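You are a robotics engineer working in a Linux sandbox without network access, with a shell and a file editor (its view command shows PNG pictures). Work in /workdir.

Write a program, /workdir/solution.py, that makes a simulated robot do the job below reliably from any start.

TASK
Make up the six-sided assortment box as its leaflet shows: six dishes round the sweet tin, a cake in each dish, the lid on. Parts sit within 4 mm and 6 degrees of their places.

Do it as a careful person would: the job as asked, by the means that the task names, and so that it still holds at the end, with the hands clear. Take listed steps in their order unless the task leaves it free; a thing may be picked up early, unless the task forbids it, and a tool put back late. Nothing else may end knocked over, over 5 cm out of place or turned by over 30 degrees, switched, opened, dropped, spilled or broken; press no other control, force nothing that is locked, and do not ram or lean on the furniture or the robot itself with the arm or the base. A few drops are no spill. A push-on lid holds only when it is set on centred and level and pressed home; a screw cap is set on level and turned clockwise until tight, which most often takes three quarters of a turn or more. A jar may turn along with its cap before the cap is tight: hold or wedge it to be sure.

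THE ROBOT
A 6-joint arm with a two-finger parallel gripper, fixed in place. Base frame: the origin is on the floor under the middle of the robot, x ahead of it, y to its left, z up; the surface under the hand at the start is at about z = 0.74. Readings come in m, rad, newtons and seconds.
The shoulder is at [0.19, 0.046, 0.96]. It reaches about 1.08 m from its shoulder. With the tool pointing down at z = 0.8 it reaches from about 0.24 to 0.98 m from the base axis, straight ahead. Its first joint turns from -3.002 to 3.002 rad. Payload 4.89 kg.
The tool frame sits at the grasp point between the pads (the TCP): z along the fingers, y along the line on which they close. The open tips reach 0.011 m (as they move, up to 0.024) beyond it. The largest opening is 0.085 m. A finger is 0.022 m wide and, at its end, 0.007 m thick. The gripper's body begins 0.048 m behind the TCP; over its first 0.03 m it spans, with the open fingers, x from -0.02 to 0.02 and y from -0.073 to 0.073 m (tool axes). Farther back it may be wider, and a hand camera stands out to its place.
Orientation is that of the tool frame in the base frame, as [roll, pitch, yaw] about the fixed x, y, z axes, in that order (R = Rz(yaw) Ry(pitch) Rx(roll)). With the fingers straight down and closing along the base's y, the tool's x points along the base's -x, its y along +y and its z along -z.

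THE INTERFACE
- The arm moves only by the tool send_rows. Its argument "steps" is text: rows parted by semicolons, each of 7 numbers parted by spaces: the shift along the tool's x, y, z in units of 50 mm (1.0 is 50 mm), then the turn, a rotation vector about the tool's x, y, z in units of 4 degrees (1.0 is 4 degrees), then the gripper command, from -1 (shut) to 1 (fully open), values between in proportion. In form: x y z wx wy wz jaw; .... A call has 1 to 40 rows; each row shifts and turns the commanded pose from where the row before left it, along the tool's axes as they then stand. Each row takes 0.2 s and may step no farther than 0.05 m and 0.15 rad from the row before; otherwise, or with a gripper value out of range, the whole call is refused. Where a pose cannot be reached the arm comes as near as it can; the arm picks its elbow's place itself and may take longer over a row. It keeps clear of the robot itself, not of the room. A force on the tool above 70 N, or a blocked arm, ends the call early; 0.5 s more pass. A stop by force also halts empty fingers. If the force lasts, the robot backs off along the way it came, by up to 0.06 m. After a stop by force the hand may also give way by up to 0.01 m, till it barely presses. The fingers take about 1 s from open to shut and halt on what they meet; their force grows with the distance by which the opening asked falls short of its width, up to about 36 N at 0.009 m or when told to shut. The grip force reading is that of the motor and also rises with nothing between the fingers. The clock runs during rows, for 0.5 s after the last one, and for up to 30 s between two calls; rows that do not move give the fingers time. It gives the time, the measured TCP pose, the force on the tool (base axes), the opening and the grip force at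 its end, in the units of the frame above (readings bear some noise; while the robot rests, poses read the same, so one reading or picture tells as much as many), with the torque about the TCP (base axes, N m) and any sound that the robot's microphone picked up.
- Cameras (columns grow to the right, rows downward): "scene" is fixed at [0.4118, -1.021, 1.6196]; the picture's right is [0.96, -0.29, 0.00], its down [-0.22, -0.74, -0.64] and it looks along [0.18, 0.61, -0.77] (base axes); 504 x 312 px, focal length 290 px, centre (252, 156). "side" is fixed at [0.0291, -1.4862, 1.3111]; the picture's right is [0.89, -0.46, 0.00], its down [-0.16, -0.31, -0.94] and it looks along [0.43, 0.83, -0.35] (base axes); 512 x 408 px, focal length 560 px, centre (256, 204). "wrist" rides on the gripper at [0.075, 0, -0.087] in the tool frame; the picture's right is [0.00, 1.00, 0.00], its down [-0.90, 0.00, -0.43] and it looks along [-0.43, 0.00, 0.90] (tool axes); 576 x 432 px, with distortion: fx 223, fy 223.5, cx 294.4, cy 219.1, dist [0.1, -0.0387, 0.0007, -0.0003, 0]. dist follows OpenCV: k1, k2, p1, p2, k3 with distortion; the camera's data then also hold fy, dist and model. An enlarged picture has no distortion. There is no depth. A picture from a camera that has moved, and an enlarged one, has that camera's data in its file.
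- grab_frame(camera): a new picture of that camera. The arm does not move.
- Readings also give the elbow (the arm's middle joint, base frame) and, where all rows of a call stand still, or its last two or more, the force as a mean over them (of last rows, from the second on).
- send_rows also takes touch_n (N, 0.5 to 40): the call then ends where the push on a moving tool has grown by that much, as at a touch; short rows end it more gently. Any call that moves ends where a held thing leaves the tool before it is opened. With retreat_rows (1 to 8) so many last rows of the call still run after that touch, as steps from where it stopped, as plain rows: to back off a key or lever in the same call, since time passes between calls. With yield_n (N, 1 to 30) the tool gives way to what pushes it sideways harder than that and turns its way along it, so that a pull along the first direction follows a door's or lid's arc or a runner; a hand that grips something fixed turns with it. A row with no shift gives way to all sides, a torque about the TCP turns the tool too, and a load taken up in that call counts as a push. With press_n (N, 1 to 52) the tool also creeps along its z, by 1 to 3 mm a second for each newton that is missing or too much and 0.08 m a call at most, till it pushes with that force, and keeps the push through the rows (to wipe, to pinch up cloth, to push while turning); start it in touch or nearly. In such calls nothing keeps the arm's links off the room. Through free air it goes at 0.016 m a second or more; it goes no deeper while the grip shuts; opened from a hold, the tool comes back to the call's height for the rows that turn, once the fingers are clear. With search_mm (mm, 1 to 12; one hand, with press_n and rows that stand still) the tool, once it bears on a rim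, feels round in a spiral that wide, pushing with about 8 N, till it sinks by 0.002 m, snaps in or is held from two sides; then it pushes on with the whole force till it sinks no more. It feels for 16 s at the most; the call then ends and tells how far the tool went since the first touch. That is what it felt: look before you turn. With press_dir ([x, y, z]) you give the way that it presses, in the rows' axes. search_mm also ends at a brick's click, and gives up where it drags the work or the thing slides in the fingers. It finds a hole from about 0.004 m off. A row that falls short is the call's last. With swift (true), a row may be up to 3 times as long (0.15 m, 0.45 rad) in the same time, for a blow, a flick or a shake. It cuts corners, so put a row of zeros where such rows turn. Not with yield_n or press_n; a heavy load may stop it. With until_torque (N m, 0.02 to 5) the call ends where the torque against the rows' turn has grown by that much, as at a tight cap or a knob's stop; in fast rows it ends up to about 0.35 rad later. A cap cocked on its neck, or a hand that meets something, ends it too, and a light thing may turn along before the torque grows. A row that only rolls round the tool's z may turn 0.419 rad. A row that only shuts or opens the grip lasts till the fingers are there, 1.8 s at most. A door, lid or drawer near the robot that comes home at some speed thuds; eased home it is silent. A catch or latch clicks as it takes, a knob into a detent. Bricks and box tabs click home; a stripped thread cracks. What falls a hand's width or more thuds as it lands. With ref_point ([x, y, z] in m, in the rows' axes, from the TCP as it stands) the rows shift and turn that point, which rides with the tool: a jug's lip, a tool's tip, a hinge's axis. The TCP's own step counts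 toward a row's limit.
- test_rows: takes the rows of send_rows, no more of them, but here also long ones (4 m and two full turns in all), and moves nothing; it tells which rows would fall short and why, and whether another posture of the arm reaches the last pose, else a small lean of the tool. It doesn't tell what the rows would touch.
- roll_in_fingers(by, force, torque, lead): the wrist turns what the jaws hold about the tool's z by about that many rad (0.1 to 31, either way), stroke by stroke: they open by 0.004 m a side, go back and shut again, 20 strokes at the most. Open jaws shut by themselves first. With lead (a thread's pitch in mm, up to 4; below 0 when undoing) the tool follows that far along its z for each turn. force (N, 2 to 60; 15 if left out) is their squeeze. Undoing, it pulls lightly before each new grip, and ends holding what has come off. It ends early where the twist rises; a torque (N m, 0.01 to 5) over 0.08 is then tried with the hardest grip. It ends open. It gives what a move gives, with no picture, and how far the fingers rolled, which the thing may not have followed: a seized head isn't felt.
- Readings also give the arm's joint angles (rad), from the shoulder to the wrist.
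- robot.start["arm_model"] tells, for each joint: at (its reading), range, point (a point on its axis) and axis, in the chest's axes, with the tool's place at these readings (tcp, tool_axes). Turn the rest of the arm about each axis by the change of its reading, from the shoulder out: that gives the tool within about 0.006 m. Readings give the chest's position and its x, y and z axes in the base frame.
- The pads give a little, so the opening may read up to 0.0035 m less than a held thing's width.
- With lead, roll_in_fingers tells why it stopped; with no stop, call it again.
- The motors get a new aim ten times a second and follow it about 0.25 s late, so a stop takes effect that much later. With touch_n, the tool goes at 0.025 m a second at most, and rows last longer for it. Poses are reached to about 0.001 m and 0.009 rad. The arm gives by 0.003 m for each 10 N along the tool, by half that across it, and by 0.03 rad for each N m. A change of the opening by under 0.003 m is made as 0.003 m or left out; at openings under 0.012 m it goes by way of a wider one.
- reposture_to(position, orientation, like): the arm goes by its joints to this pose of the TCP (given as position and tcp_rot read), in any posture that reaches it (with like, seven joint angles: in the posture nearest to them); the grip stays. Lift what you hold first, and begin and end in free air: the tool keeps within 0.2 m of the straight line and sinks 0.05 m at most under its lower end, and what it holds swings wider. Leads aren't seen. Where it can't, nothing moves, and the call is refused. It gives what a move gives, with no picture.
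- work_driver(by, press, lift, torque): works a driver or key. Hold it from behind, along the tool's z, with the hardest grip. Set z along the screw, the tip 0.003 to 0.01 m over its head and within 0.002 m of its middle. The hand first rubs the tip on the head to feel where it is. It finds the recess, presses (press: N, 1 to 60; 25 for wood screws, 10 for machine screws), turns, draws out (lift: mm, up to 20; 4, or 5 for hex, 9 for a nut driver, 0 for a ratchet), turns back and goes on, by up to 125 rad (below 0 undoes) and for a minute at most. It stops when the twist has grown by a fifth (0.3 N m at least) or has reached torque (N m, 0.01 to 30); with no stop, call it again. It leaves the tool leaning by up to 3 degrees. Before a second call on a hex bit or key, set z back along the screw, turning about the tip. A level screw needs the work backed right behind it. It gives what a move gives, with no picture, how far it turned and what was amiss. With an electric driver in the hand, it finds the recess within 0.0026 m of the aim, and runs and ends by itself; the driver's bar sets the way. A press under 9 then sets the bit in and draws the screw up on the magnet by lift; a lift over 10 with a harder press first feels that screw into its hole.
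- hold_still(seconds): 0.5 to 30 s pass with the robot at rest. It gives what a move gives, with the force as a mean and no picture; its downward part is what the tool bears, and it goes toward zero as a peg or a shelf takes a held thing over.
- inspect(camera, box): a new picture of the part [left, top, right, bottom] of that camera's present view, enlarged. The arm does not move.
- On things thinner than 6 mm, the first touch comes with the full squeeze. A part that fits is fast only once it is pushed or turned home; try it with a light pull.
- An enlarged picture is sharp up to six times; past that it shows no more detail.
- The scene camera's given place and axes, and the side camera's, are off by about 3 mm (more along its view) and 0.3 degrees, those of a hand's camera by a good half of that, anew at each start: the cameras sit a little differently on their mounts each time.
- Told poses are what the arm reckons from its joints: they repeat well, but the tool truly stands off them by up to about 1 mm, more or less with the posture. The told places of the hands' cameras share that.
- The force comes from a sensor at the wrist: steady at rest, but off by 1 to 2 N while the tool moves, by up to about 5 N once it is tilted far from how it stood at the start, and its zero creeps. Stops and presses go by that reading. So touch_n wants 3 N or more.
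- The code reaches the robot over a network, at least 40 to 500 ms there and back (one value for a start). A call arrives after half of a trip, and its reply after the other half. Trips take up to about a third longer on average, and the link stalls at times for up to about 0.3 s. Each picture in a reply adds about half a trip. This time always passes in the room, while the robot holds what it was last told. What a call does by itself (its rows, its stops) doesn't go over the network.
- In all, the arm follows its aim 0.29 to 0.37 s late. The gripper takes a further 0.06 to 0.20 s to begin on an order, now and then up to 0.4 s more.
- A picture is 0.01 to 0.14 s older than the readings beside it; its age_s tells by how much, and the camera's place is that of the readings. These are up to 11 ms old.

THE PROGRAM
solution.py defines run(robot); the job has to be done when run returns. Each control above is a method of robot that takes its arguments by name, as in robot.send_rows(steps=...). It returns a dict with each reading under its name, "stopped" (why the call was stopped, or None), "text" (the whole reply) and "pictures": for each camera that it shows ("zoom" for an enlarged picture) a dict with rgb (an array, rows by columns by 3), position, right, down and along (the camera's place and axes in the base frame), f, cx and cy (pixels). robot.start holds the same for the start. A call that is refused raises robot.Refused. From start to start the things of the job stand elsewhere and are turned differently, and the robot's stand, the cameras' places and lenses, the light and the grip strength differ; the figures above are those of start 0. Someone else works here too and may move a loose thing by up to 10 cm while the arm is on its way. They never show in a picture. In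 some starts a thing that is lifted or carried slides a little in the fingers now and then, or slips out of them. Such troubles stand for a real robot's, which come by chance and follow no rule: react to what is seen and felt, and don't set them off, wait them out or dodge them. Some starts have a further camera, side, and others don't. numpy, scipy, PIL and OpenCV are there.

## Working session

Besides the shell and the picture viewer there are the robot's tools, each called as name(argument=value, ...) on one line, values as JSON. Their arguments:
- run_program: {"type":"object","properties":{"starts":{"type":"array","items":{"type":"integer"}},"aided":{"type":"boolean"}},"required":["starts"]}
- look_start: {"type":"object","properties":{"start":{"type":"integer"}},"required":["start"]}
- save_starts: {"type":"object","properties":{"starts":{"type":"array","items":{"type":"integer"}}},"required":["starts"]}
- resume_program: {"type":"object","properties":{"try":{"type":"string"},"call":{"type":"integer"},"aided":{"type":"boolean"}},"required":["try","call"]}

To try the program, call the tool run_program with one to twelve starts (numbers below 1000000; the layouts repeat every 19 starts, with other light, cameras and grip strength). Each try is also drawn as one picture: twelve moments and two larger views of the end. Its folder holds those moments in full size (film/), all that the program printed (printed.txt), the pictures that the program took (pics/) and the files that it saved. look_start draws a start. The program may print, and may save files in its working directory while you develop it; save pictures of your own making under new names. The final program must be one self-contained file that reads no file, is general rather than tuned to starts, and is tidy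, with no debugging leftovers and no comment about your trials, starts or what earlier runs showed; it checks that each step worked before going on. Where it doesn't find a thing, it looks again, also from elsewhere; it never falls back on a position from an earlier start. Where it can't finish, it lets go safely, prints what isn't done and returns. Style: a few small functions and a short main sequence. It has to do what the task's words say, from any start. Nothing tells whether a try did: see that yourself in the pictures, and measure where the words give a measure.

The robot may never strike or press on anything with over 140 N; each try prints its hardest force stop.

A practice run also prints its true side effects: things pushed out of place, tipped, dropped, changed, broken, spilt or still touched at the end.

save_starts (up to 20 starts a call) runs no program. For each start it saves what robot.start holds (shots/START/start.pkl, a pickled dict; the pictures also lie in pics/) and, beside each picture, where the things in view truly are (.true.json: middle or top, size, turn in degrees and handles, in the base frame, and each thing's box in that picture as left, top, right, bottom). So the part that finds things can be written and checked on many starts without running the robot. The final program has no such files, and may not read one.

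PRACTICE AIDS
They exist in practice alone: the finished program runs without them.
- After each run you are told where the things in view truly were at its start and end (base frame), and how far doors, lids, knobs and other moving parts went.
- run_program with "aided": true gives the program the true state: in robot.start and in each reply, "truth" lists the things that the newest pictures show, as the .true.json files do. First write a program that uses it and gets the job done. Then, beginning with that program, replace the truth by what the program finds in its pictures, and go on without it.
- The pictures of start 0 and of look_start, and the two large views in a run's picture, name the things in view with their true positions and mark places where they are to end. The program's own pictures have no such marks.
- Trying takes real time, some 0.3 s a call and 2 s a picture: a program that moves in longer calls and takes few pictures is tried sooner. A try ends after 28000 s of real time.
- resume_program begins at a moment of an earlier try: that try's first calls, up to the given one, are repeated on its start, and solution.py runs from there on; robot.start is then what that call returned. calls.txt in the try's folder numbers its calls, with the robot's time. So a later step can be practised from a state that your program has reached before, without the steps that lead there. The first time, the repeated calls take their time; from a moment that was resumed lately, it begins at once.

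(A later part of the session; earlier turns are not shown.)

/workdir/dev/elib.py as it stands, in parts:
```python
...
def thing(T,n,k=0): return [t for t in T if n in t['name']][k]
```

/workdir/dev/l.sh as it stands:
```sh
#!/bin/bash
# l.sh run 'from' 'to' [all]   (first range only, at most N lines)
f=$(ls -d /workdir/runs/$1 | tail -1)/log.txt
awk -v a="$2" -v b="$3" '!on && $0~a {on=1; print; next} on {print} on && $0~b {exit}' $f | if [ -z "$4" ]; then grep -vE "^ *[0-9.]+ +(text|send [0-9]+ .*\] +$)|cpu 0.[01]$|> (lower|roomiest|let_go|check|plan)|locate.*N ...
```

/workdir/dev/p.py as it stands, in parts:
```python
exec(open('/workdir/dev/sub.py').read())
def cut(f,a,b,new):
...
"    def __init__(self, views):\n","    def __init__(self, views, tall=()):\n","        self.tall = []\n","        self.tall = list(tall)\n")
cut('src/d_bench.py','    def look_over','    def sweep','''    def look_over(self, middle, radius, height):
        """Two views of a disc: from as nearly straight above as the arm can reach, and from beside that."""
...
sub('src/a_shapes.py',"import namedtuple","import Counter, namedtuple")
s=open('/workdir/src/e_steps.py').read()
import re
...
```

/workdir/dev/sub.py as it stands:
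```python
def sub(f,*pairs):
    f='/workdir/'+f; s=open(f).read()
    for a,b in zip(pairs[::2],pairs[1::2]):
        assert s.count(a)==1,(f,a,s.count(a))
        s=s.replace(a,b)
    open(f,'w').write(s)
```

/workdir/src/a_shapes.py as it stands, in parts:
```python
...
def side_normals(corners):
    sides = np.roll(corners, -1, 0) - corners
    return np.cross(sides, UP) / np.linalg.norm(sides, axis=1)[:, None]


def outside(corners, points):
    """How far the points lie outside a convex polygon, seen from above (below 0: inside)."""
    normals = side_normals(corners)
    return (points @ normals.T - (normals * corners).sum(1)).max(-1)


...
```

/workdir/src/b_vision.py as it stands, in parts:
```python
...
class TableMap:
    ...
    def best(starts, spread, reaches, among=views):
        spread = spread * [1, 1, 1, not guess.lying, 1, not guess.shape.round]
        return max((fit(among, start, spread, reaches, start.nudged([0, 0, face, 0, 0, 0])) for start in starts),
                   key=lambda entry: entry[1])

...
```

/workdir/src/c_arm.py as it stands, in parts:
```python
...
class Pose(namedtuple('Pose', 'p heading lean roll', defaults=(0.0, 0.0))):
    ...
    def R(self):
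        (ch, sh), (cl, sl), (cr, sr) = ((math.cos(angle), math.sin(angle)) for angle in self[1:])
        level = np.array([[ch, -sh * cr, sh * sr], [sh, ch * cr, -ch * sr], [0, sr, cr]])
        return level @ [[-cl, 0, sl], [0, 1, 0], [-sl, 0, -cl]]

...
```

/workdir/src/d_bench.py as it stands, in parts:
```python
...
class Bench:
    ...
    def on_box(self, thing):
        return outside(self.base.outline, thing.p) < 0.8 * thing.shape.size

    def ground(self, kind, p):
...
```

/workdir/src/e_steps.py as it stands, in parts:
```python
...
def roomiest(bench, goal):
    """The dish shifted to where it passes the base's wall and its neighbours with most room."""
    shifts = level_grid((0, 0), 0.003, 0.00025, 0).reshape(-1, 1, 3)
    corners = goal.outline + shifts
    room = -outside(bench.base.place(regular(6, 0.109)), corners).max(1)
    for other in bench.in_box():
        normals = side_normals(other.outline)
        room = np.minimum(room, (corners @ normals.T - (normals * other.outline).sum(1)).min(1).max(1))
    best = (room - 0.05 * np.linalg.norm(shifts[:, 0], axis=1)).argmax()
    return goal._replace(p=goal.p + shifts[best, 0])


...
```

```bash
cd /workdir && cat src/a_shapes.py src/c_arm.py
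```

```text
"""Makes up the six-sided assortment box: dishes, tin, cakes and lid, in the leaflet's order.

Everything is found with the wrist camera: roughly by colour and outline in top-down maps, then
exactly by fitting each part's edges. Lengths are in metres, angles in radians, base frame.
"""
import contextlib
import copy
import itertools
import math
from collections import Counter, namedtuple

import cv2
import numpy as np
from scipy.ndimage import gaussian_filter1d
from scipy.optimize import least_squares
from scipy.spatial.transform import Rotation

TABLE = 0.74
UP = np.array([0.0, 0.0, 1.0])
SIXTH = math.pi / 3


class Trouble(Exception):
    """A step did not work out; the text says how."""


# ---------------------------------------------------------------- geometry

def turn(vector):
    return Rotation.from_rotvec(vector).as_matrix()


def wrap(angle, period=2 * math.pi):
    return (angle + period / 2) % period - period / 2


def bearing(angle):
    return np.stack([np.cos(angle), np.sin(angle), np.zeros_like(angle)], -1)


def apart(a, b):
    return math.hypot(a[0] - b[0], a[1] - b[1])


def regular(sides, apothem):
    """Corners of a regular polygon that has a side facing +x."""
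    return bearing((np.arange(sides) - 0.5) * 2 * math.pi / sides) * apothem / math.cos(math.pi / sides)


def side_normals(corners):
    sides = np.roll(corners, -1, 0) - corners
    return np.cross(sides, UP) / np.linalg.norm(sides, axis=1)[:, None]


def outside(corners, points):
    """How far the points lie outside a convex polygon, seen from above (below 0: inside)."""
    normals = side_normals(corners)
    return (points @ normals.T - (normals * corners).sum(1)).max(-1)


# ---------------------------------------------------------------- the parts

# Short pieces of edge. Each has several possible places (point), one for every step of the part's
# profile; the one that lies farthest out for the camera is the one that shows.
Edges = namedtuple('Edges', 'point outward stretch')
Shape = namedtuple('Shape', 'outline size round face top period edges channel tones')


def edge_pieces(corners, profile, length, inner=False):
    """Pieces along a polygon; profile lists (inset, height)."""
    pieces = []
    for a, b, normal in zip(corners, np.roll(corners, -1, 0), side_normals(corners)):
        side = np.linalg.norm(b - a)
        used = side - 0.016 if side > 0.02 else side
        count = max(1, round(used / length))
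        for offset in (np.arange(count) + 0.5 - count / 2) * used / count:
            middle = (a + b) / 2 + (b - a) / side * offset
            pieces.append(([middle - normal * inset + UP * z for inset, z in profile],
                           -normal if inner else normal, (b - a) / side * used / count))
    return pieces


def make_shape(outline, face, top, period, pieces, channel, tones):
    edges = Edges(*(np.array(column) for column in zip(*pieces)))
    size = np.linalg.norm(outline, axis=1).max()
    return Shape(outline, size, len(outline) > 6, face, top, period, edges, np.float32(channel), tones)


def round_shape(radius, face, top, profile, channel, tones, period=0.0):
    outline = regular(24, radius)
    return make_shape(outline, face, top, period, edge_pieces(outline, profile, 1), channel, tones)


def lying_shape(shape, ends):
    """A round part on its side, with its top toward +x. Only the given ends, and the flanks near them, show."""
    radius, half, step = shape.size, shape.top / 2, 0.004
    arc = radius * bearing(np.linspace(-0.6, 0.6, 7))
    pieces = [([(end * x, side * y, radius + z) for y, z, _ in arc], (0, side, 0), (step, 0, 0))
              for end in ends for side in (-1, 1) for x in np.arange(0, half - step / 2, step)]
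    pieces += [([(end * half, y, radius + math.sqrt(radius ** 2 - y ** 2) * rise) for rise in np.linspace(-1, 1, 7)],
                (end, 0, 0), (0, step, 0)) for end in ends for y in np.linspace(-0.7, 0.7, 8) * radius]
    outline = np.array([[1, -1, 0], [1, 1, 0], [-1, 1, 0], [-1, -1, 0]]) * [half, radius, 0]
    tones = dict.fromkeys([max(shape.tones, key=shape.tones.get), 'gold', 'veiled gold', 'lotus'], 1)
    return make_shape(outline, radius, 2 * radius, math.pi, pieces, shape.channel, tones)


WEDGE = np.array([[0.0382, -0.0616, 0], [0.0382, 0.0616, 0], [-0.0382, 0.0175, 0], [-0.0382, -0.0175, 0]])
WALL = 0.003
FLOOR = 0.005                           # of the base
FLARE = 0.122                           # a dish's walls lean outward by this angle
CAKES = ('lotus', 'mung', 'taro')       # anticlockwise, from the side that faces the leaflet
CAKE_SIDE = [(0.0025, 0), (0, 0.011), (0, 0.028)]       # the lowest step is its gold cup
SHAPES = {
    'base': make_shape(regular(6, 0.118), 0.018, 0.025, SIXTH,
                       edge_pieces(regular(6, 0.118), [(0, 0), (0, 0.012), (0.006, 0.021), (0.0075, 0.025)], 0.01),
                       (1, -1, 0), {'red': 1}),
    'dish': make_shape(WEDGE, 0.019, 0.019, 2 * math.pi,
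                       edge_pieces(WEDGE, [(0, 0.019)], 0.006) + edge_pieces(WEDGE, [(WALL, 0.019)], 0.006, True),
                       (0.3, 0.4, 0.3), {'pale': 1, 'carton': 1, 'grey': 1}),
    'lid': make_shape(regular(6, 0.1157), 0.050, 0.050, SIXTH,
                      edge_pieces(regular(6, 0.1157), [(0, 0.050)], 0.015), (5, -4, 0), {}),
    'knob': round_shape(0.013, 0.074, 0.076, [(0.0025, 0.052), (0, 0.062), (0, 0.074)], (0, 1, -1), {'gold': 1}),
    'tin': round_shape(0.029, 0.044, 0.044, [(0.001, 0.001), (0, 0.034), (0.0005, 0.043)], (1, 0, -0.6),
                       {'gold': 1, 'veiled gold': 1, 'lotus': 0.5, 'pale': 0.5, 'carton': 0.6, 'grey': 0.4}),
    'lotus': round_shape(0.021, 0.029, 0.030, CAKE_SIDE, (0, 1, -1), {'lotus': 1, 'gold': 0.7}, SIXTH),
    'mung': round_shape(0.021, 0.029, 0.030, CAKE_SIDE, (0, 1, -1), {'mung': 1}, SIXTH),
    'taro': round_shape(0.021, 0.029, 0.030, CAKE_SIDE[1:], (0, -1, 1), {'taro': 1}, SIXTH),
}
SHAPES.update({f'lying {name}': lying_shape(SHAPES[name], (1,) if name in CAKES else (1, -1)) for name in ('tin', *CAKES)})


class Thing(namedtuple('Thing', 'kind p R')):
    """A part with the place of the middle of its foot and its axes."""

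    @classmethod
    def upright(cls, kind, p, yaw=0.0):
        return cls(kind, np.array(p, float), turn(UP * yaw))

    shape = property(lambda self: SHAPES[self.kind])
    name = property(lambda self: self.kind.split()[-1])
    lying = property(lambda self: self.kind != self.name)
    yaw = property(lambda self: math.atan2(self.R[1, 0] - self.R[0, 1], self.R[0, 0] + self.R[1, 1]))
    tilt = property(lambda self: math.acos(min(1.0, self.R[2, 2])))
    outline = property(lambda self: self.place(self.shape.outline) * [1, 1, 0])
    top = property(lambda self: self.body()[:, 2].max())

    def place(self, points):
        return self.p + np.asarray(points) @ self.R.T

    def body(self, margin=0.0):
        """Corners of a prism round the part."""
        outline = self.shape.outline * (1 + margin / np.linalg.norm(self.shape.outline, axis=1, keepdims=True))
        return self.place(np.concatenate([outline - UP * margin, outline + UP * (self.shape.top + margin)]))

    def nudged(self, change):
        """The part shifted and turned in its own axes."""
        return Thing(self.kind, self.place(change[:3]), self.R @ turn(change[3:6]))

    def turned(self, yaw):
        return self.nudged([0, 0, 0, 0, 0, yaw])

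    def seen_from(self, frame):
        """The part in the axes of a frame: anything that has a place p and axes R."""
        return Thing(self.kind, frame.R.T @ (self.p - frame.p), frame.R.T @ self.R)

    def carried(self, frame):
        """The reverse of seen_from."""
        return Thing(self.kind, frame.p + frame.R @ self.p, frame.R @ self.R)


# ---------------------------------------------------------------- the arm

SHOULDER = np.array([0.06, 0.0, 0.96])          # on the first joint's axis
CAMERA = np.array([0.075, 0.0, -0.087])         # in the tool frame
WIDE = 0.085
TURNS = np.arange(24) * math.pi / 12


class Pose(namedtuple('Pose', 'p heading lean roll', defaults=(0.0, 0.0))):
    """The TCP's place. The fingers point down, leaning toward the heading, and close across it,
    along a line that rises by roll."""

    @classmethod
    def of(cls, p, R):
        return cls(p, math.atan2(-R[0, 1], R[1, 1]), math.atan2(-R[2, 0], -R[2, 2]), math.asin(R[2, 1])).unwound()

    @property
    def R(self):
        (ch, sh), (cl, sl), (cr, sr) = ((math.cos(angle), math.sin(angle)) for angle in self[1:])
        level = np.array([[ch, -sh * cr, sh * sr], [sh, ch * cr, -ch * sr], [0, sr, cr]])
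        return level @ [[-cl, 0, sl], [0, 1, 0], [-sl, 0, -cl]]

    def shifted(self, by):
        return self._replace(p=self.p + by)

    def posture(self):
        """The span of upper arm and forearm, and the angle of the last joint."""
        _, y, z = self.R.T
        wrist = self.p - 0.242 * z - SHOULDER
        first = math.atan2(wrist[1], wrist[0]) - math.asin(min(1.0, 0.134 / math.hypot(*wrist[:2])))
        side = np.array([-math.sin(first), math.cos(first), 0])
        flat = side - z * (z @ side)
        flat /= np.linalg.norm(flat)
        ahead = np.cross(z, flat)
        last = math.atan2(y @ ahead, y @ flat)
        last += 2 * math.pi * round((first - self.heading - last) / (2 * math.pi))
        return np.linalg.norm(wrist - 0.1 * ahead - 0.134 * side), last

    def unwound(self):
        """The same pose, with the heading counted so that the last joint is within half a turn."""
        return self._replace(heading=self.heading + 2 * math.pi * round(self.posture()[1] / (2 * math.pi)))

    def reachable(self, spare=0.0):
        span, last = self.posture()
        return 0.25 < span < 0.808 - spare and abs(last) < 2.98 - 15 * spare

    def within_reach(self, pull=0.0):
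        """The pose drawn toward the robot by pull, and as much further as the arm needs."""
        inward = -bearing(math.atan2(self.p[1], self.p[0] - SHOULDER[0]))
        pose = self.shifted(inward * pull)
        for _ in range(4):
            pose = pose.shifted(inward * max(0.0, pose.posture()[0] - 0.808))
        return pose


def between(start, goal, step, turning=0.125):
    """Poses from start (left out) to goal."""
    count = max(1, math.ceil(np.linalg.norm(goal.p - start.p) / step),
                math.ceil(math.dist(start[1:], goal[1:]) / turning))
    return [Pose(*(a + (b - a) * k / count for a, b in zip(start, goal))) for k in range(1, count + 1)]


def tip_reach(gap):
    """How far the fingertips lie beyond the TCP."""
    return math.sqrt(0.0571 ** 2 - (gap / 2 - 0.0049) ** 2) - 0.0325


def hand_spheres(gap):
    """The hand as balls (x, y, z, radius) in the tool frame."""
    tip, half = tip_reach(gap), gap / 2
    finger = [(x * 0.0075, half + 0.0035, tip - 0.0035, 0.0035) for x in (-1, 1)]
    finger += [(x * 0.0045, half + 0.0065, tip - back, 0.0065) for x in (-1, 1) for back in (0.011, 0.024)]
    finger += [(0, half + 0.012, tip - 0.045, 0.014), (0, 0.053, -0.045, 0.021), (0, 0.053, -0.075, 0.021)]
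    middle = [(0, 0, -0.07, 0.022), (0, 0, -0.125, 0.04), (0, 0, -0.18, 0.045), (0, 0, -0.24, 0.06),
              (0.083, 0, -0.094, 0.027), (0.05, 0, -0.1, 0.02), (-0.043, 0, -0.095, 0.025)]
    return np.concatenate([finger, np.array(finger) * [1, -1, 1, 1], middle])


def prism(outline, top):
    """An upright convex body without a bottom, as planes (normal, offset)."""
    normals = side_normals(outline)
    return np.vstack([np.c_[normals, (normals * outline).sum(1)], [*UP, top]])


def solids(thing):
    """The part as convex bodies: the walls of a hollow one, else all of it."""
    outline, top = thing.shape.outline, thing.shape.top
    bodies = [prism(outline, top)]
    if thing.kind in ('base', 'dish'):
        inward = side_normals(outline) * (0.009 if thing.kind == 'base' else WALL)
        bodies = [prism(np.array([a, b, b - step, a - step]), top)
                  for a, b, step in zip(outline, np.roll(outline, -1, 0), inward)]
    if thing.kind == 'lid':
        bodies.append(prism(SHAPES['knob'].outline, SHAPES['knob'].top))
    return [np.c_[body[:, :3] @ thing.R.T, body[:, 3] + body[:, :3] @ thing.R.T @ thing.p] for body in bodies]


class Obstacles:
    """The table, the tall things on it and some parts."""

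    def __init__(self, tall, things):
        bodies = [[[*UP, TABLE - 0.002]]] + [prism(*entry) for entry in tall] + sum(map(solids, things), [])
        self.planes, self.firsts = np.concatenate(bodies), np.cumsum([0] + [len(body) for body in bodies[:-1]])

    def clearance(self, pose, spheres):
        beyond = (pose.p + spheres[:, :3] @ pose.R.T) @ self.planes[:, :3].T - self.planes[:, 3]
        return (np.maximum.reduceat(beyond, self.firsts, axis=1) - spheres[:, 3:]).min()


def route(start, goal, spheres, obstacles, step):
    """Up, across and down: the lowest way that keeps clear, bent toward the robot if that helps."""
    margin = min(0.013, *(obstacles.clearance(pose.shifted(UP * 0.04), spheres) - 0.002 for pose in (start, goal)))
    low = max(start.p[2], goal.p[2])
    for z, pull in itertools.product(np.arange(low, max(low, 1.1) + 0.01, 0.01), (0.0, 0.06, 0.12)):
        first, last = (pose.shifted(UP * (z - pose.p[2])) for pose in (start, goal))
        across = [first] + between(first, last, step / (1 + 4 * pull))
        across = [pose.within_reach(pull * math.sin(math.pi * k / (len(across) - 1))) for k, pose in enumerate(across)]
        if all(obstacles.clearance(pose, spheres) >= margin for pose in across):
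            return across + [goal]
    raise Trouble('there is no free way for the hand')


class Arm:
    """Sends poses as rows and keeps track of the commanded pose."""

    def __init__(self, robot):
        self.robot, self.gap = robot, WIDE
        self.take(robot.start, anew=True)

    def take(self, reply, anew=False):
        self.now = reply
        self.p, self.R = np.array(reply['position'], float), Rotation.from_euler('xyz', reply['tcp_rot']).as_matrix()
        if anew:
            self.pose = Pose.of(self.p, self.R)

    def call(self, control, **arguments):
        try:
            return getattr(self.robot, control)(**arguments)
        except self.robot.Refused as refusal:
            raise Trouble(f'{control} was refused: {refusal}') from refusal

    def row(self, start, goal):
        shift, turned = start.R.T @ (goal.p - start.p), Rotation.from_matrix(start.R.T @ goal.R).as_rotvec(degrees=True)
        return ' '.join(f'{value:.5f}' for value in (*shift / 0.05, *turned / 4, 2 * self.gap / WIDE - 1))

    def send(self, poses, **options):
        """Runs one row for each pose. Returns why the rows were stopped, if they were."""
        for first in range(0, len(poses), 40):
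            batch = poses[first:first + 40]
            reply = self.call('send_rows', steps='; '.join(map(self.row, [self.pose, *batch], batch)), **options)
            self.pose = batch[-1]
            self.take(reply, anew=bool(reply['stopped']) or 'press_n' in options)
            if reply['stopped']:
                return reply['stopped']
        return None

    def follow(self, goals, step=0.047, **options):
        poses = [self.pose]
        for goal in goals:
            poses += between(poses[-1], goal, step)
        return self.send(poses[1:] + poses[-1:], **options)

    def move(self, goals, step=0.047):
        """A move through free air."""
        stopped = self.follow(goals, step)
        if stopped:
            raise Trouble(f'the move was stopped: {stopped}')
        self.take(self.now, anew=True)

    def grip(self, gap):
        """Opens or shuts the fingers, and returns when they have come to rest."""
        self.gap = gap
        self.send([self.pose])
        for _ in range(6):
            before = self.now['finger_gap']
            if not self.send([self.pose]) and abs(self.now['finger_gap'] - before) < 0.0008:
                return

    def holds_something(self):
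        return self.now['finger_gap'] > 0.0012 and self.now['finger_force'] > 0.7

    def picture(self, points=None):
        """An undistorted wrist picture, enlarged to take in the points if there are any."""
        box = [0, 0, 576, 432]
        if points is not None:
            lens = self.robot.start['pictures']['wrist']
            local = ((points - self.p) @ self.R - CAMERA) @ np.array([[0, 1, 0], [-0.903, 0, -0.43], [-0.43, 0, 0.903]]).T
            slopes = local[:, :2] / np.maximum(local[:, 2:], 0.01)
            square = (slopes ** 2).sum(1, keepdims=True).clip(0, 2)
            bulge = 1 + lens['dist'][0] * square + lens['dist'][1] * square ** 2
            pixels = [lens['cx'], lens['cy']] + lens['f'] * slopes * bulge
            box = [*pixels.min(0).clip(0, [556, 412]), *pixels.max(0).clip(20, [576, 432])]
        return self.call('inspect', camera='wrist', box=[int(v) for v in box])['pictures']['zoom']

    def fingers(self):
        """The corners of each finger's end."""
        gap = self.now['finger_gap']
        corners = np.array(list(itertools.product((-0.012, 0.012), (gap / 2 - 0.001, gap / 2 + 0.012),
                                                  (tip_reach(gap) + 0.001, -0.04))))
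        return [self.p + (corners * [1, side, 1]) @ self.R.T for side in (-1, 1)]
```

```bash
cd /workdir && cat src/b_vision.py
```

```text
# ---------------------------------------------------------------- pictures

# Colours as (log red/green, log blue/green), counted from the table's own colour.
TONES = {'table': (0.0, 0.0), 'pale': (0.24, 0.02), 'grey': (0.19, 0.17), 'carton': (0.34, -0.16),
         'red': (1.1, 0.08), 'lotus': (0.53, -0.56), 'mung': (0.06, -0.38), 'taro': (0.42, 0.42),
         'gold': (0.38, -0.92), 'veiled gold': (0.34, -0.42)}
TOP_HUES = {'tin': (-0.5, 0), 'lotus': (1, 0), 'mung': (-1, 0), 'taro': (0, 0.5)}       # from foot to top


def chroma(rgb):
    light = np.log(cv2.GaussianBlur(rgb.astype(np.float32), (0, 0), 0.8) + 12)
    return light[..., [0, 2]] - light[..., [1]]


def table_tone(pictures):
    """The colour of the green table top in this light."""
    tones = np.concatenate([chroma(picture['rgb']).reshape(-1, 2) for picture in pictures])
    return np.median(tones[(tones[:, 0] < -0.1) & (abs(tones[:, 1] + 0.15) < 0.17)], 0)


class View:
    """An undistorted picture. mount is the camera's offset and turn from its told place."""

    def __init__(self, picture, tone, mount):
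        self.rgb = picture['rgb'].astype(np.float32)
        self.told = np.array(picture['position'])
        self.told_axes = Rotation.from_matrix(np.array([picture[k] for k in ('right', 'down', 'along')]).T).as_matrix()
        self.f, self.middle = picture['f'], np.array([picture['cx'], picture['cy']]) - 0.5
        self.remount(mount)
        self.chroma = np.float32(chroma(picture['rgb']) - tone)
        self.tone = ((self.chroma[..., None, :] - np.float32(list(TONES.values()))) ** 2).sum(-1).argmin(-1)
        self.clear = self.clear_of_hand()

    def remount(self, mount):
        self.eye, self.axes = self.told + self.told_axes @ mount[:3], self.told_axes @ turn(mount[3:])

    def clear_of_hand(self):
        """1 where neither the black gripper nor a blank margin fills the picture."""
        rows = (np.arange(len(self.rgb))[:, None] - self.middle[1]) / self.f
        dark = (cv2.blur(self.rgb, (3, 3)).max(2) < 52) & (rows > 0.06)
        dark = cv2.morphologyEx(dark.astype(np.uint8), cv2.MORPH_OPEN, np.ones((5, 5), np.uint8))
        dark = cv2.dilate(dark, np.ones((2 * round(0.012 * self.f) + 1,) * 2, np.uint8))
        return np.float32((dark == 0) & self.rgb.any(2))

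    def pixels(self, points):
        local = (points - self.eye) @ self.axes
        return self.middle + self.f * local[..., :2] / np.maximum(local[..., 2:], 1e-3)

    def hide(self, points):
        """Takes a convex body that is in the way out of the view."""
        corners = cv2.convexHull(np.int32(self.pixels(points).clip(-9999, 9999)))
        cv2.fillConvexPoly(self.clear, corners, 0)

    def without_rims(self, dishes):
        view = copy.copy(self)
        view.clear = self.clear.copy()
        for dish in dishes:
            corners = np.int32(self.pixels(dish.place(0.975 * WEDGE + UP * dish.shape.face)).clip(-9999, 9999))
            cv2.polylines(view.clear, [corners], True, 0, math.ceil(0.006 * self.f / np.linalg.norm(self.eye - dish.p)))
        return view

    def mask(self, tones):
        return np.float32([tones.get(name, 0) for name in TONES])[self.tone]


def sample(image, pixels):
    flat = np.float32(np.clip(pixels, -9, 9999)).reshape(len(pixels), -1, 2)
    return cv2.remap(image, flat, None, cv2.INTER_LINEAR).reshape(pixels.shape[:-1])


def level_grid(middle, span, cell, z):
    """Points of a square map at the height z; rows run along y, columns along x."""
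    steps = np.arange(-round(span / cell), round(span / cell) + 1) * cell
    x, y = np.meshgrid(middle[0] + steps, middle[1] + steps)
    return np.stack([x, y, np.full_like(x, z)], -1)


def tone_maps(views, tones, grid):
    """For each view: where the grid shows one of the tones, and where it shows at all."""
    pixels = [view.pixels(grid) for view in views]
    seen = np.array([sample(view.clear, at) > 0.9 for view, at in zip(views, pixels)], np.float32)
    return np.array([sample(view.mask(tones), at) for view, at in zip(views, pixels)]) * seen, seen


def best_matches(kind, grid, score, least, spacing=0.9):
    """The places and turns on a map where the part scores best. score makes a map of scores from a
    patch that tells how far each cell lies outside the part."""
    shape = SHAPES[kind]
    patch = level_grid((0, 0), 1.25 * shape.size + 0.008, grid[0, 1, 0] - grid[0, 0, 0], 0)
    yaws = np.arange(0, shape.period, math.radians(5)) if not shape.round else [0.0]
    best, best_yaw = np.full(grid.shape[:2], -1.0), np.zeros(grid.shape[:2])
    for yaw in yaws:
        scores = score(outside(shape.outline @ turn(UP * yaw).T, patch))
        best_yaw[scores > best], best = yaw, np.maximum(best, scores)
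    found = []
    while best.max() > least and len(found) < 12:
        at = np.unravel_index(best.argmax(), best.shape)
        found.append(Thing.upright(kind, grid[at] - UP * shape.face, best_yaw[at]))
        best[np.linalg.norm(grid - grid[at], axis=-1) < spacing * shape.size] = -1
    return found


def spot(views, kind, middle, span, cell, hidden=(), foot=TABLE, least=0.55, tones=None):
    """Rough places of the parts of one kind, best first. The polygons in hidden count as unseen."""
    shape = SHAPES[kind]
    grid = level_grid(middle, span, cell, foot + shape.face)
    hits, seen = tone_maps(views, tones or shape.tones, grid)
    share, seen = hits.sum(0) / np.maximum(seen.sum(0), 1), seen.max(0)
    for polygon in hidden:
        seen[outside(polygon, grid) < 0.002] = 0
    ring = shape.size * (0.6 if shape.round else 0.22)

    def mean_in(region):
        kernel = np.float32(region) / region.sum()
        total, cover = (cv2.filter2D(m, -1, kernel, borderType=cv2.BORDER_CONSTANT) for m in (share * seen, seen))
        return total / np.maximum(cover, 0.4)

    return best_matches(kind, grid, lambda depth: mean_in(depth < 0) - mean_in((depth > 0) & (depth < ring)), least)


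def spot_rims(view, middle, span, foot):
    """Rough places of dishes by their bright rims, whatever they lie on."""
    cell = 0.0015
    grid = level_grid(middle, span, cell, foot + SHAPES['dish'].face)
    light = sample(cv2.blur(view.rgb.mean(2), (3, 3)), view.pixels(grid))
    ridges = cv2.morphologyEx(light, cv2.MORPH_TOPHAT, np.ones((5, 5))) > 0.05 * light
    ridges &= sample(view.mask(SHAPES['dish'].tones) * view.clear, view.pixels(grid)) > 0.5
    near = np.exp(-(cv2.distanceTransform(np.uint8(~ridges), cv2.DIST_L2, 3) * cell / 0.004) ** 2)

    def score(depth):
        rim = np.float32(abs(depth + WALL / 2) < cell / 2)
        return cv2.filter2D(near, -1, rim / rim.sum(), borderType=cv2.BORDER_CONSTANT)

    return best_matches('dish', grid, score, 0.35, 0.25)


def opened(mask, size):
    disc = cv2.getStructuringElement(cv2.MORPH_ELLIPSE, (size, size))
    return cv2.morphologyEx(np.uint8(mask), cv2.MORPH_OPEN, disc) > 0


def grown(mask, size):
    return cv2.dilate(np.uint8(mask), cv2.getStructuringElement(cv2.MORPH_ELLIPSE, (size, size))) > 0


def hull(points):
    corners = cv2.approxPolyDP(cv2.convexHull(np.float32(points[:, :2])), 0.003, True)[:, 0]
    return np.c_[corners, np.zeros(len(corners))]


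class TableMap:
    """Where the table is bare, and the outlines and tops of the cartons and the leaflet on it."""
    CELL = 0.005

    def __init__(self, views, tall=()):
        self.grid = level_grid((0.4, 0), 1.1, self.CELL, TABLE + 0.004)
        table, seen = tone_maps(views, {'table': 1}, self.grid)
        self.bare = table.max(0) > 0.5
        labels = cv2.connectedComponents(np.uint8(opened(table.sum(0) > 0.7 * seen.sum(0), 7)))[1]
        self.outline = hull(self.grid[labels == np.bincount(labels[labels > 0]).argmax()])
        self.tall = list(tall)

    def find_tall(self, views, base):
        edge, seen = outside(self.outline, self.grid), tone_maps(views, {}, self.grid)[1]
        covered = ~self.bare & (seen.max(0) > 0) & (edge < 0.06) & (outside(base.outline, self.grid) > 0.02)
        wide = grown(opened(covered, 17), 7) & covered
        for tone, height in (('carton', 0.095), ('pale', 0.27)):
            share = tone_maps(views, {tone: 1}, self.grid)[0].sum(0) / np.maximum(seen.sum(0), 1)
            core = opened(wide & (cv2.blur(share, (7, 7)) > 0.4), 7) & (edge < 0)
            count, labels = cv2.connectedComponents(np.uint8(grown(core, 21) & wide))
            self.tall += [(hull(self.grid[labels == label]), TABLE + height) for label in range(1, count)
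                          if core[labels == label].sum() * self.CELL ** 2 > 0.01]

    def open_at(self, p):
        return outside(self.outline, p) < 0 and all(outside(polygon, p) > 0 for polygon, _ in self.tall)


# ---------------------------------------------------------------- edge fitting

Trace = namedtuple('Trace', 'point pixel across scale shown')


def trace(view, thing, reach):
    """Looks across each piece of the part's edges, this far to both sides, for the edge in the picture."""
    edges = thing.shape.edges
    rays = edges.point - thing.R.T @ (view.eye - thing.p)
    slant = (rays * edges.outward[:, None]).sum(-1) / np.maximum(-rays[..., 2], 1e-3)
    point = edges.point[np.arange(len(rays)), slant.argmax(1)]
    at = view.pixels(thing.place(point))
    along = view.pixels(thing.place(point + edges.stretch / 2)) - view.pixels(thing.place(point - edges.stretch / 2))
    out = (view.pixels(thing.place(point + edges.outward * 1e-3)) - at) * 1e3
    across = along[:, ::-1] * [1, -1] / np.linalg.norm(along, axis=1)[:, None]
    across *= np.sign((across * out).sum(1))[:, None]
    scale = (across * out).sum(1)                                   # pixels to a metre
    limit = np.maximum(reach * scale, 1.5)[:, None]
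    steps = np.arange(-4 * round(limit.max().clip(2, 60) + 2), 4 * round(limit.max().clip(2, 60) + 2) + 1) / 4
    pixels = (at[:, None, None] + across[:, None, None] * steps[:, None, None]
              + along[:, None, None] * np.linspace(-0.45, 0.45, 11)[:, None])
    near = abs(steps) <= limit
    shown = ((sample(view.clear, pixels).min(2) > 0.9) | (abs(steps) > limit + 2)).all(1)
    fall = -4 * gaussian_filter1d(sample(view.rgb @ thing.shape.channel, pixels).mean(2), 3.5, axis=1, order=1)
    peaks = near & (fall >= np.roll(fall, 1, 1)) & (fall > np.roll(fall, -1, 1)) & (fall > 2.5)
    best = (peaks * np.sqrt(abs(fall)) * (1 - 0.3 * (steps / limit) ** 2)).argmax(1)
    good = shown & peaks.any(1)
    return Trace(point[good], (at + across * steps[best][:, None])[good], across[good], scale[good], shown.sum())


def misfit(view, thing, found):
    """Distances in millimetres from the traced edges to the part's."""
    return 1e3 * ((view.pixels(thing.place(found.point)) - found.pixel) * found.across).sum(1) / found.scale


def agreement(view, thing, least=0.3):
    """The share of the part's visible edges that the picture shows where they should be. At least
    so much of them counts as visible."""
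    reach = 0.0015 if thing.shape.round else 0.001
    found = trace(view, thing, reach)
    fitting = (abs(misfit(view, thing, found)) < 750 * reach).sum()
    return fitting / max(found.shown, least * len(thing.shape.edges.point))


def fit(views, guess, spread, reaches=(0.004, 0.002, 0.001), pivot=None):
    """Moves the part onto its edges in the pictures. spread says, in mm and mrad, how far the guess may
    be off along and about its own axes, or the pivot's. Returns the part and its agreement."""
    def moved(change):
        if pivot is None:
            return guess.nudged(1e-3 * change * spread)
        return guess.seen_from(pivot).carried(pivot.nudged(1e-3 * change * spread))

    def errors(change):
        thing = moved(change)
        return np.concatenate([misfit(view, thing, found) for view, found in zip(views, traces)])

    change = np.zeros(6)
    for reach in reaches:
        traces = [trace(view, moved(change), reach) for view in views]
        for _ in range(6):
            left = errors(change)
            slopes = np.array([errors(change + step) - left for step in np.eye(6) / 100]).T * 100
            weighted = slopes.T * 2 / (1 + (left / (250 * reach)) ** 2)
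            change -= np.linalg.solve(weighted @ slopes + np.eye(6), weighted @ left + change)
    return moved(change), np.mean([agreement(view, moved(change)) for view in views])


def fit_mount(views, base):
    """How the camera sits on the hand, from views of the base with the hand turned several ways.
    Returns that, the base, and the typical misfit in millimetres."""
    spread = np.array([2, 2, 4, 3, 3, 3, 20, 20, 0, 0, 0, 100]) * 1e-3

    def settle(change):
        for view in views:
            view.remount((change * spread)[:6])
        return base.nudged((change * spread)[6:])

    def errors(change):
        thing = settle(change)
        return np.concatenate([misfit(view, thing, found) for view, found in zip(views, traces)] + [0.3 * change])

    change = np.zeros(12)
    for reach in (0.009, 0.004, 0.002, 0.001):
        thing = settle(change)
        traces = [trace(view, thing, reach) for view in views]
        change = least_squares(errors, change, loss='soft_l1', f_scale=200 * reach).x
    thing = settle(change)
    worst = max(np.median(abs(misfit(view, thing, found))) if len(found.point) > max(8, found.shown / 2) else 9
                for view, found in zip(views, traces))
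    return (change * spread)[:6], thing, worst


def read_pattern(view, cake):
    """The cake turned so that one of the six dots on its top points along x. None if no pattern shows."""
    cell, span = 0.00025, 0.024
    light = sample(view.rgb.mean(2), view.pixels(cake.place(level_grid((0, 0), span, cell, cake.shape.face))))
    grooves = np.sqrt(np.maximum(0, cv2.GaussianBlur(light, (0, 0), 3) - cv2.GaussianBlur(light, (0, 0), 1.2)))
    yaws = np.radians(np.arange(60))
    ring = bearing(np.arange(16) * math.pi / 8)
    dots = (0.012 * bearing(yaws[:, None] + np.arange(6) * SIXTH))[:, :, None] + 0.0034 * ring
    lines = np.concatenate([dots.reshape(60, -1, 3), np.tile(0.006 * ring, (60, 2, 1))], 1)
    middles = level_grid((0, 0), 0.003, 0.0005, 0).reshape(-1, 1, 1, 3)
    score = sample(grooves, ((middles + lines)[..., :2] + span) / cell).mean(2).max(0)
    yaw = yaws[score.argmax()]
    if score.max() < 1.2 * score[abs(wrap(yaws - yaw, SIXTH)) > 0.25].max():
        return None
    return cake.turned(yaw)


def lid_round(views, knob):
    """The clear lid, at the turn at which its faint edges show best round its knob."""
    def shown(lid):
        traces = [trace(view, lid, 0.0015) for view in views]
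        return sum(len(found.point) / max(found.shown, 12) for found in traces)

    lid = max((knob._replace(kind='lid').turned(yaw) for yaw in np.radians(np.arange(0, 60, 2))), key=shown)
    return fit(views, lid, (0.15, 0.15, 0, 0, 0, 30), (0.002, 0.001))[0]


def right_way_round(view, thing):
    """Whether a lying part's back shows its own colour, with the gold at the right end."""
    half, radius, _ = thing.shape.outline[1]
    arc = radius * bearing(np.linspace(1, math.pi - 1, 15))
    lines = view.pixels(thing.place([[(x * half, y, radius + z) for y, z, _ in arc] for x in (0.1, 0.53, -0.53, -0.85)]))
    _, top, *foot = sample(view.chroma @ np.float32(TOP_HUES[thing.name]), lines).mean(1)
    return top > min(foot) + 0.06 and sample(view.mask({**SHAPES[thing.name].tones, 'red': 1}), lines)[0].mean() > 0.5


def best_turn(views, thing):
    """A lying part, whose place is known roughly, turned the way that fits best."""
    fits = [fit(views, thing.turned(yaw), (5, 5, 0, 0, 0, 150), (0.009, *COARSE)) for yaw in np.arange(12) * math.pi / 6]
    return max(fits, key=lambda entry: entry[1] + right_way_round(views[0], entry[0]))[0]


ON_TABLE = np.array([3, 3, 0, 0, 0, 60])        # how unsure a guess is: x, y, z and the three turns
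RAISED = np.array([5, 5, 10, 0, 0, 100])
TILTED = np.array([5, 5, 10, 200, 200, 100])
COARSE = (0.006, 0.003, 0.0015, 0.001)          # how far to look for edges, round by round


def settle(views, guess, ground, trust=0.0):
    """The part as it lies near the guess: on the ground, raised or tilted. None if it is not there.
    Another place must agree better than the guess's by trust."""
    eye, face = views[0].eye, guess.shape.face

    def upright(thing, z):
        ray = thing.place(UP * face) - eye
        return Thing.upright(thing.kind, eye + ray * (z + face - eye[2]) / ray[2] - UP * face, thing.yaw)

    def best(starts, spread, reaches, among=views):
        spread = spread * [1, 1, 1, not guess.lying, 1, not guess.shape.round]
        return max((fit(among, start, spread, reaches, start.nudged([0, 0, face, 0, 0, 0])) for start in starts),
                   key=lambda entry: entry[1])

    rough = best([guess], RAISED if guess.shape.round else TILTED, (0.008, *COARSE[1:]), views[:1])[0]
    kept, other = (best([upright(start, ground)], ON_TABLE, (0.004, 0.002, 0.001)) for start in (guess, rough))
    thing, share = other if other[1] > kept[1] + trust else kept
    if share < 0.88 or guess.kind in CAKES:
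        raised, better = best([rough] + [upright(rough, ground + z) for z in (0.005, 0.013, 0.021, 0.03)], TILTED, COARSE)
        if raised.tilt < 0.09 and guess.shape.round:
            raised, better = best([upright(raised, raised.p[2])], RAISED, (0.002, 0.001))
        if raised.top > ground + guess.shape.top + 0.003 and better > share + (trust if guess.kind in CAKES else 0.1):
            thing, share = raised, better
    if share < (0.45 if guess.kind in CAKES else 0.6) or guess.lying and not right_way_round(views[0], thing):
        return None
    if guess.kind == 'knob':
        return lid_round(views, thing)
    return read_pattern(views[0], thing) if guess.kind in CAKES else thing


def distinct(view, things, known):
    """The parts that are not among the known ones, each once. A dish must show a rim of its own."""
    found = []
    for thing in sorted(things, key=lambda thing: thing.tilt - agreement(view, thing)):
        if thing.kind == 'dish':
            new = agreement(view.without_rims(known + found), thing) > 0.55
        else:
            new = all(apart(thing.p, other.p) > 0.015 or abs(thing.top - other.top) > 0.02 for other in known + found)
        if new:
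            found.append(thing)
    return found


def share_of(view, thing, tones):
    """How much of the middle of a part's top shows in these tones."""
    points = np.linspace(0.1, 0.8, 8)[:, None, None] * thing.shape.outline + UP * thing.shape.face
    return sample(view.mask(tones), view.pixels(thing.place(points))).mean()
```

```bash
cd /workdir && ls runs | tail -8; N=70 dev/l.sh '030_start25' '.' 'no room' 
```

```text
029_start22
029_start26
029_start30
029_start36
030_start22
030_start25
030_start31
030_start36
 0.0 > find_base
 25.4 > survey
 45.4 > examine lid(776.0 -584.6 z0.0 y0.0 t0.0)
 56.9 settle#13 settled knob(780.0 -585.6 z0.0 y0.0 t0.0) -> lid(780.6 -585.1 z0.0 y29.9 t0.0) 1.00 0.94 0.94 0.65
 56.9 settle#13 settled knob(727.0 -713.6 z0.0 y0.0 t0.0) -> None 0.41 0.25 0.21 0.21 0.15 0.21 0.19 0.23 0.22
 56.9 settle#13 settled knob(708.0 -724.6 z0.0 y0.0 t0.0) -> None 0.53 0.39 0.47 0.50 0.46 0.44 0.23 0.31
 56.9 < examine lid(780.6 -585.1 z0.0 y29.9 t0.0) cpu 0.6
 56.9 loose dish(617.0 77.4 z0.0 y-175.0 t0.0) dish(709.0 -86.6 z0.0 y-80.0 t0.0) dish(741.0 49.4 z0.0 y5.0 t0.0) dish(457.0 -206.6 z0.0 y-90.0 t0.0) dish(401.0 -74.6 z0.
 56.9 > move_in 0
 56.9 > examine lid(780.6 -585.1 z0.0 y29.9 t0.0)
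 62.7 settle#15 settled knob(779.6 -585.1 z0.0 y0.0 t0.0) -> lid(780.4 -585.1 z0.0 y29.8 t0.0) 1.00 0.94 0.94 0.59
 62.7 settle#15 settled knob(708.6 -725.1 z0.0 y0.0 t0.0) -> None 0.50 0.36 0.43 0.44 0.47 0.35 0.22 0.31 0.49
 62.7 settle#15 settled knob(727.6 -713.1 z0.0 y0.0 t0.0) -> None 0.43 0.28 0.24 0.21 0.25 0.26 0.29 0.21
 62.7 < examine lid(780.4 -585.1 z0.0 y29.8 t0.0) cpu 0.5
 62.7 > set_aside lid(780.4 -585.1 z0.0 y29.8 t0.0)
 62.7 > survey
 62.7 > review
 69.2 fit#17 refind_base base(768.4 -328.7 z0.0 y2.6 t0.0) q0.97 d [0.1 0.2 0. ] [ 0. 0. -0.]
 69.2 < review . cpu 0.2
 89.0 settle#17 settled dish(682.4 -310.7 z5.0 y-5.0 t0.0) -> None 0.10 0.09 0.07 0.08 0.08 0.09 0.09 0.08
 89.0 settle#17 settled dish(873.4 -318.2 z15.0 y0.0 t0.0) -> None 0.20 0.21 0.21 0.15 0.24 0.13 0.15 0.13
 89.0 settle#17 settled dish(873.4 -361.7 z15.0 y0.0 t0.0) -> None 0.22 0.20 0.20 0.21 0.23 0.23 0.13 0.13
 89.0 settle#17 settled dish(873.4 -381.2 z15.0 y0.0 t0.0) -> None 0.22 0.16 0.18 0.22 0.21 0.21 0.13 0.15
 89.0 settle#17 settled dish(873.4 -337.7 z15.0 y0.0 t0.0) -> None 0.26 0.21 0.22 0.24 0.21 0.23 0.16 0.16
 89.0 settle#17 settled dish(873.4 -274.7 z15.0 y0.0 t0.0) -> None 0.21 0.23 0.22 0.24 0.24 0.22 0.19 0.18
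 89.0 settle#17 settled dish(873.4 -252.2 z15.0 y0.0 t0.0) -> None 0.21 0.22 0.23 0.26 0.25 0.22 0.21 0.18
 89.0 loose dish(613.9 79.1 z0.0 y-175.0 t0.0) dish(709.9 -84.9 z0.0 y-80.0 t0.0) dish(457.9 -204.9 z0.0 y-90.0 t0.0) dish(741.9 47.1 z0.0 y5.0 t0.0) dish(397.9 -72.9 z0.
 89.0 ! set_aside there is no room to set the lid aside
```

```bash
cd /workdir && cp -r src dev/bak3 && cat dev/sub.py && cat > /tmp/e.py <<'EOF'
exec(open('dev/sub.py').read())
sub('src/a_shapes.py',
'''    return (points @ normals.T - (normals * corners).sum(1)).max(-1)
''','''    return (points @ normals.T - (normals * corners).sum(1)).max(-1)


def beyond(corners, polygons):
    """How far each polygon lies beyond the side of a convex one that parts the two best."""
    normals = side_normals(corners)
    return (polygons @ normals.T - (normals * corners).sum(1)).min(-2).max(-1)
''')
sub('src/d_bench.py',
'''        return outside(self.base.outline, thing.p) < 0.8 * thing.shape.size
''','''        return max(beyond(self.base.outline, thing.outline), beyond(thing.outline, self.base.outline)) < -0.004
''')
sub('src/e_steps.py',
'''        normals = side_normals(other.outline)
        room = np.minimum(room, (corners @ normals.T - (normals * other.outline).sum(1)).min(1).max(1))
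''','''        room = np.minimum(room, beyond(other.outline, corners))
''')
sub('src/c_arm.py',
'''        beyond = (pose.p + spheres[:, :3] @ pose.R.T) @ self.planes[:, :3].T - self.planes[:, 3]
        return (np.maximum.reduceat(beyond, self.firsts, axis=1) - spheres[:, 3:]).min()
''','''        distances = (pose.p + spheres[:, :3] @ pose.R.T) @ self.planes[:, :3].T - self.planes[:, 3]
        return (np.maximum.reduceat(distances, self.firsts, axis=1) - spheres[:, 3:]).min()
''')
EOF
python /tmp/e.py; awk 'length>120 {print FILENAME":"FNR": "length}' src/*.py; cat dev/debug.py
```

```text
def sub(f,*pairs):
    f='/workdir/'+f; s=open(f).read()
    for a,b in zip(pairs[::2],pairs[1::2]):
        assert s.count(a)==1,(f,a,s.count(a))
        s=s.replace(a,b)
    open(f,'w').write(s)
src/a_shapes.py:135: 123
src/b_vision.py:303: 121
src/b_vision.py:310: 121
src/b_vision.py:338: 122
src/c_arm.py:189: 122
src/d_bench.py:82: 124
src/d_bench.py:107: 125
src/e_steps.py:34: 123
src/e_steps.py:276: 121


# ================= DEBUG (dev only)
import os, sys, traceback, pickle, time
np.set_printoptions(precision=1, suppress=True, linewidth=200)
_LOG = open('log.txt', 'w'); _N = [0]; _Q = [None]; DROP = {} #DROP
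TIP = {} #TIP
_B = [None]; _plan0 = plan
def _log(*a): print('%6.1f' % (_B[0].arm.now['t'] if _B[0] else 0), *a, file=_LOG, flush=True)
def _t(th): return 'None' if th is None else '%s(%.1f %.1f z%.1f y%.1f t%.1f)' % (th.kind, *(th.p - [0, 0, TABLE]) * 1e3, math.degrees(th.yaw), math.degrees(th.tilt))
def _p(p): return '[%.0f %.0f z%.1f h%.2f l%.2f r%.2f]' % (*(p.p - [0, 0, TABLE]) * 1e3, *p[1:])
_init = Bench.__init__
def _i(self, robot): _init(self, robot); _B[0] = self
Bench.__init__ = _i
_view = Bench.view
def _v(self, points=None):
    v = _view(self, points); _N[0] += 1; v.n = _N[0]; v.im = np.uint8(v.rgb).copy()
    pickle.dump(dict(pic=dict(rgb=np.uint8(v.rgb), position=v.told, right=v.told_axes[:, 0], down=v.told_axes[:, 1], along=v.told_axes[:, 2], f=v.f, cx=v.middle[0] + .5, cy=v.middle[1] + .5),
                     tone=self.tone, mount=self.mount, p=self.arm.p, R=self.arm.R, gap=self.arm.now['finger_gap'], fingers=self.arm.fingers(), held=self.held and tuple(self.held), base=self.base and tuple(self.base),
                     packed={k: tuple(x) for k, x in self.packed.items()}, truth=self.arm.now.get('truth'), who=sys._getframe(1).f_code.co_name), open('v%03d.pkl' % v.n, 'wb'))
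    return v
Bench.view = _v
_fit = fit
def fit(views, guess, spread, *a, **k):
    th, q = _fit(views, guess, spread, *a, **k); view = views[0]
    if _Q[0] is not None: _Q[0].append(q); return th, q
    d = th.seen_from(guess)
    _log('  fit#%d' % view.n, sys._getframe(1).f_code.co_name, _t(th), 'q%.2f' % q, 'd', d.p * 1e3, np.degrees(Rotation.from_matrix(d.R).as_rotvec()))
    cv2.polylines(view.im, [np.int32(view.pixels(th.place(th.shape.outline + UP * th.shape.face)).clip(-9999, 9999) * 16)], True, (0, 0, 255), 1, cv2.LINE_AA, 4)
    for p in trace(view, th, 0.001).pixel: cv2.circle(view.im, tuple(np.int32(p)), 1, (0, 255, 255), -1)
    cv2.imwrite('d%03d.jpg' % view.n, np.uint8(view.im * (0.7 + 0.3 * view.clear[..., None]))[..., ::-1])
    return th, q
_rp = read_pattern
def read_pattern(view, cake):
    th = _rp(view, cake); return th
_send = Arm.send
def _s(self, poses, **o):
    r = _send(self, poses, **o); g = poses[-1]
    _log('   send', len(poses), _p(g), 'gap %.0f/%.1f F%.1f' % (self.gap * 1e3, self.now['finger_gap'] * 1e3, self.now['finger_force']), 'err', (self.p - g.p) * 1e3, Rotation.from_matrix(self.R @ g.R.T).as_rotvec() * 1e3, 'f', np.array(self.now['ft_force']), o or '', 'STOP ' + r if r else '', self.now.get('sound') or self.now.get('sounds') or '')
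    if r or o.get('press_n') or 'sound' in self.now['text'] or 'hear' in self.now['text']: _log('   text', ' | '.join(l for l in self.now['text'].split('\n') if not l.startswith(('position', 'tcp_rot', 'joint', 'elbow', 'chest', 't:', 'finger'))))
    return r
Arm.send = _s
def _wrap(name, owner=None):
    f = getattr(owner, name) if owner else globals()[name]
    def show(x): return _t(x) if isinstance(x, Thing) else _p(x) if isinstance(x, Pose) else '(' + ', '.join(show(y) for y in x) + ')' if isinstance(x, tuple) else str(x) if isinstance(x, (int, float, str, bool, np.bool_)) or x is None else '.'
    def g(*a, **k):
        _log('>', name, *(show(x) for x in a[1:])); t0 = time.process_time()
        try: r = f(*a, **k)
        except Trouble as e: _log('!', name, e); raise
        if r is not None or name in ('plan', 'examine'): _log('<', name, show(r), 'cpu %.1f' % (time.process_time() - t0))
        if name == 'survey': _log('  loose', ' '.join(_t(x) for x in a[0].loose), 'tall', [(np.round(o.mean(0)[:2], 2).tolist(), h) for o, h in a[0].table.tall])
        return r
    setattr(owner, name, g) if owner else globals().__setitem__(name, g)
for _n in ('plan', 'pick_up', 'set_aside', 'seat', 'check', 'move_in', 'let_go', 'lower', 'roomiest', 'free_hand', 'put_down'):
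    if _n in globals(): _wrap(_n)
for _n in ('survey', 'examine', 'find_base', 'review'): _wrap(_n, Bench)
_settle = settle
def settle(views, guess, ground, *a):
    _Q[0] = []; view = views[0]
    th = _settle(views, guess, ground, *a); qs = _Q[0]; _Q[0] = None
    _log('  settle#%d' % view.n, sys._getframe(1).f_code.co_name, _t(guess), '->', _t(th), ' '.join('%.2f' % q for q in qs))
    if th:
        cv2.polylines(view.im, [np.int32(view.pixels(th.place(th.shape.outline + UP * th.shape.face)).clip(-9999, 9999) * 16)], True, (0, 0, 255), 1, cv2.LINE_AA, 4)
    cv2.imwrite('d%03d.jpg' % view.n, np.uint8(view.im * (0.7 + 0.3 * view.clear[..., None]))[..., ::-1])
    return th
# forced drops, to practise the recovery
_follow = Arm.follow; _dropped = {}
def _f(self, goals, step=0.047, **o):
    b = _B[0]; names = [sys._getframe(k).f_code.co_name for k in (1, 2, 3)]
    if DROP and b.held and names[1] == 'travel' and names[2] in ('seat', 'set_aside') and len(goals) > 6:
        key = (len(b.packed), b.held.kind); rng = np.random.default_rng(int(abs(self.p[0]) * 1e7))
        kind = 'cake' if b.held.kind in CAKES else b.held.kind
        if key not in _dropped and rng.random() < DROP.get(kind, 0):
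            _dropped[key] = 1
            k = int(len(goals) * (rng.uniform(0.6, 1) if rng.random() < 0.8 else rng.uniform(0.1, 0.6)))
            poses = [self.pose]
            for goal in goals: poses += between(poses[-1], goal, step)
            k = min(k + len(poses) - len(goals) - 1, 36); poses = (poses[1:] + poses[-1:] * 3)[:k + 2]; rows = []
            for i, pose in enumerate(poses):
                p, R = self.pose.p, self.pose.R; gap = self.gap + (0.028 if i >= k - 1 else 0)
                rows.append([*R.T @ (pose.p - p) / 0.05, *Rotation.from_matrix(R.T @ pose.R).as_rotvec(degrees=True) / 4, min(1, 2 * gap / WIDE - 1)])
                self.pose = pose
            self.take(self.robot.send_rows(steps='; '.join(' '.join(f'{v:.5f}' for v in row) for row in rows)), anew=True)
            _log('DROP', _t(b.held.carried(self)))
            return 'forced drop'
        _dropped.setdefault(key, 0)
    return _follow(self, goals, step, **o)
Arm.follow = _f
_pick = pick_up; _tipped = {}
def pick_up(bench, thing, take):
    step = bench.next_step(); rng = np.random.default_rng(int(abs(thing.p[0]) * 1e7))
    kind = 'cake' if thing.kind in CAKES else thing.kind
    if sys._getframe(1).f_code.co_name == 'move_in' and step not in _tipped and rng.random() < TIP.get(kind, 0):
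        _tipped[step] = 1; r, h = thing.shape.size, thing.shape.top
        inbox = rng.random() < TIP.get('box', 0); at = PLACES[step].carried(bench.base).p + UP * 0.012 if inbox else thing.p
        for yaw, up in itertools.product(rng.uniform(0, 6.28, 8), (0.002, 0.012)):
            goals = []
            for spin in TURNS:
                R = turn(UP * yaw) @ turn([0, 1.35, 0]) @ turn(UP * (spin + thing.yaw % (math.pi / 12) * 1))
                goals.append(Thing(thing.kind, at + UP * (up + r * math.sin(1.35)) - R[:, 2] * [1, 1, 0] * h * 0.6, R))
            way = _plan0(bench, thing, goals)
            if way: break
        if way:
            g = GRIPS[thing.kind]; GRIPS[thing.kind] = g._replace(shut=g.shut - 0.001 * (kind == 'cake'))
            try: _pick(bench, thing, way[0])
            finally: GRIPS[thing.kind] = g
            bench.travel(pose_for(bench.held, way[1]).shifted(UP * 0.03)); lower(bench, way[1]); let_go(bench)
            bench.note(Thing.upright(thing.kind, at)); _log('TIP', _t(way[1]), 'box' if inbox else ''); raise Trouble('tipped on purpose')
    _tipped.setdefault(step, 0)
    return _pick(bench, thing, take)
_run = run
def run(robot):
    try: _run(robot)
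    except Exception: _log(traceback.format_exc()); raise
    finally:
        print('t', round(_B[0].arm.now['t']), 'views', _N[0], 'packed', len(_B[0].packed))
        if 'truth' in robot.start: _score(robot)
def _score(robot):
    tr = robot.grab_frame(camera='wrist')['truth']; tr = tr['things'] if isinstance(tr, dict) else tr
    base = [t for t in tr if t['name'].endswith('base')]
    if not base: return
    b = Thing.upright('base', [*base[0]['centre'][:2], TABLE], _B[0].base.yaw + wrap(math.radians(base[0]['yaw'] + 90) - _B[0].base.yaw, SIXTH)); out = []
    for place in PLACES:
        g = place.carried(b); c = [t for t in tr if place.kind in t['name']]
        if not c: out.append(place.kind[0] + '?'); continue
        t = min(c, key=lambda t: apart(t['centre'], g.p))
        out.append('%s%.1f/%.0f' % (place.kind[0], apart(t['centre'], g.p) * 1e3, 0 if place.kind == 'tin' else abs(wrap(t['yaw'] - base[0]['yaw'], 60))))
    print('err', ' '.join(out))
```

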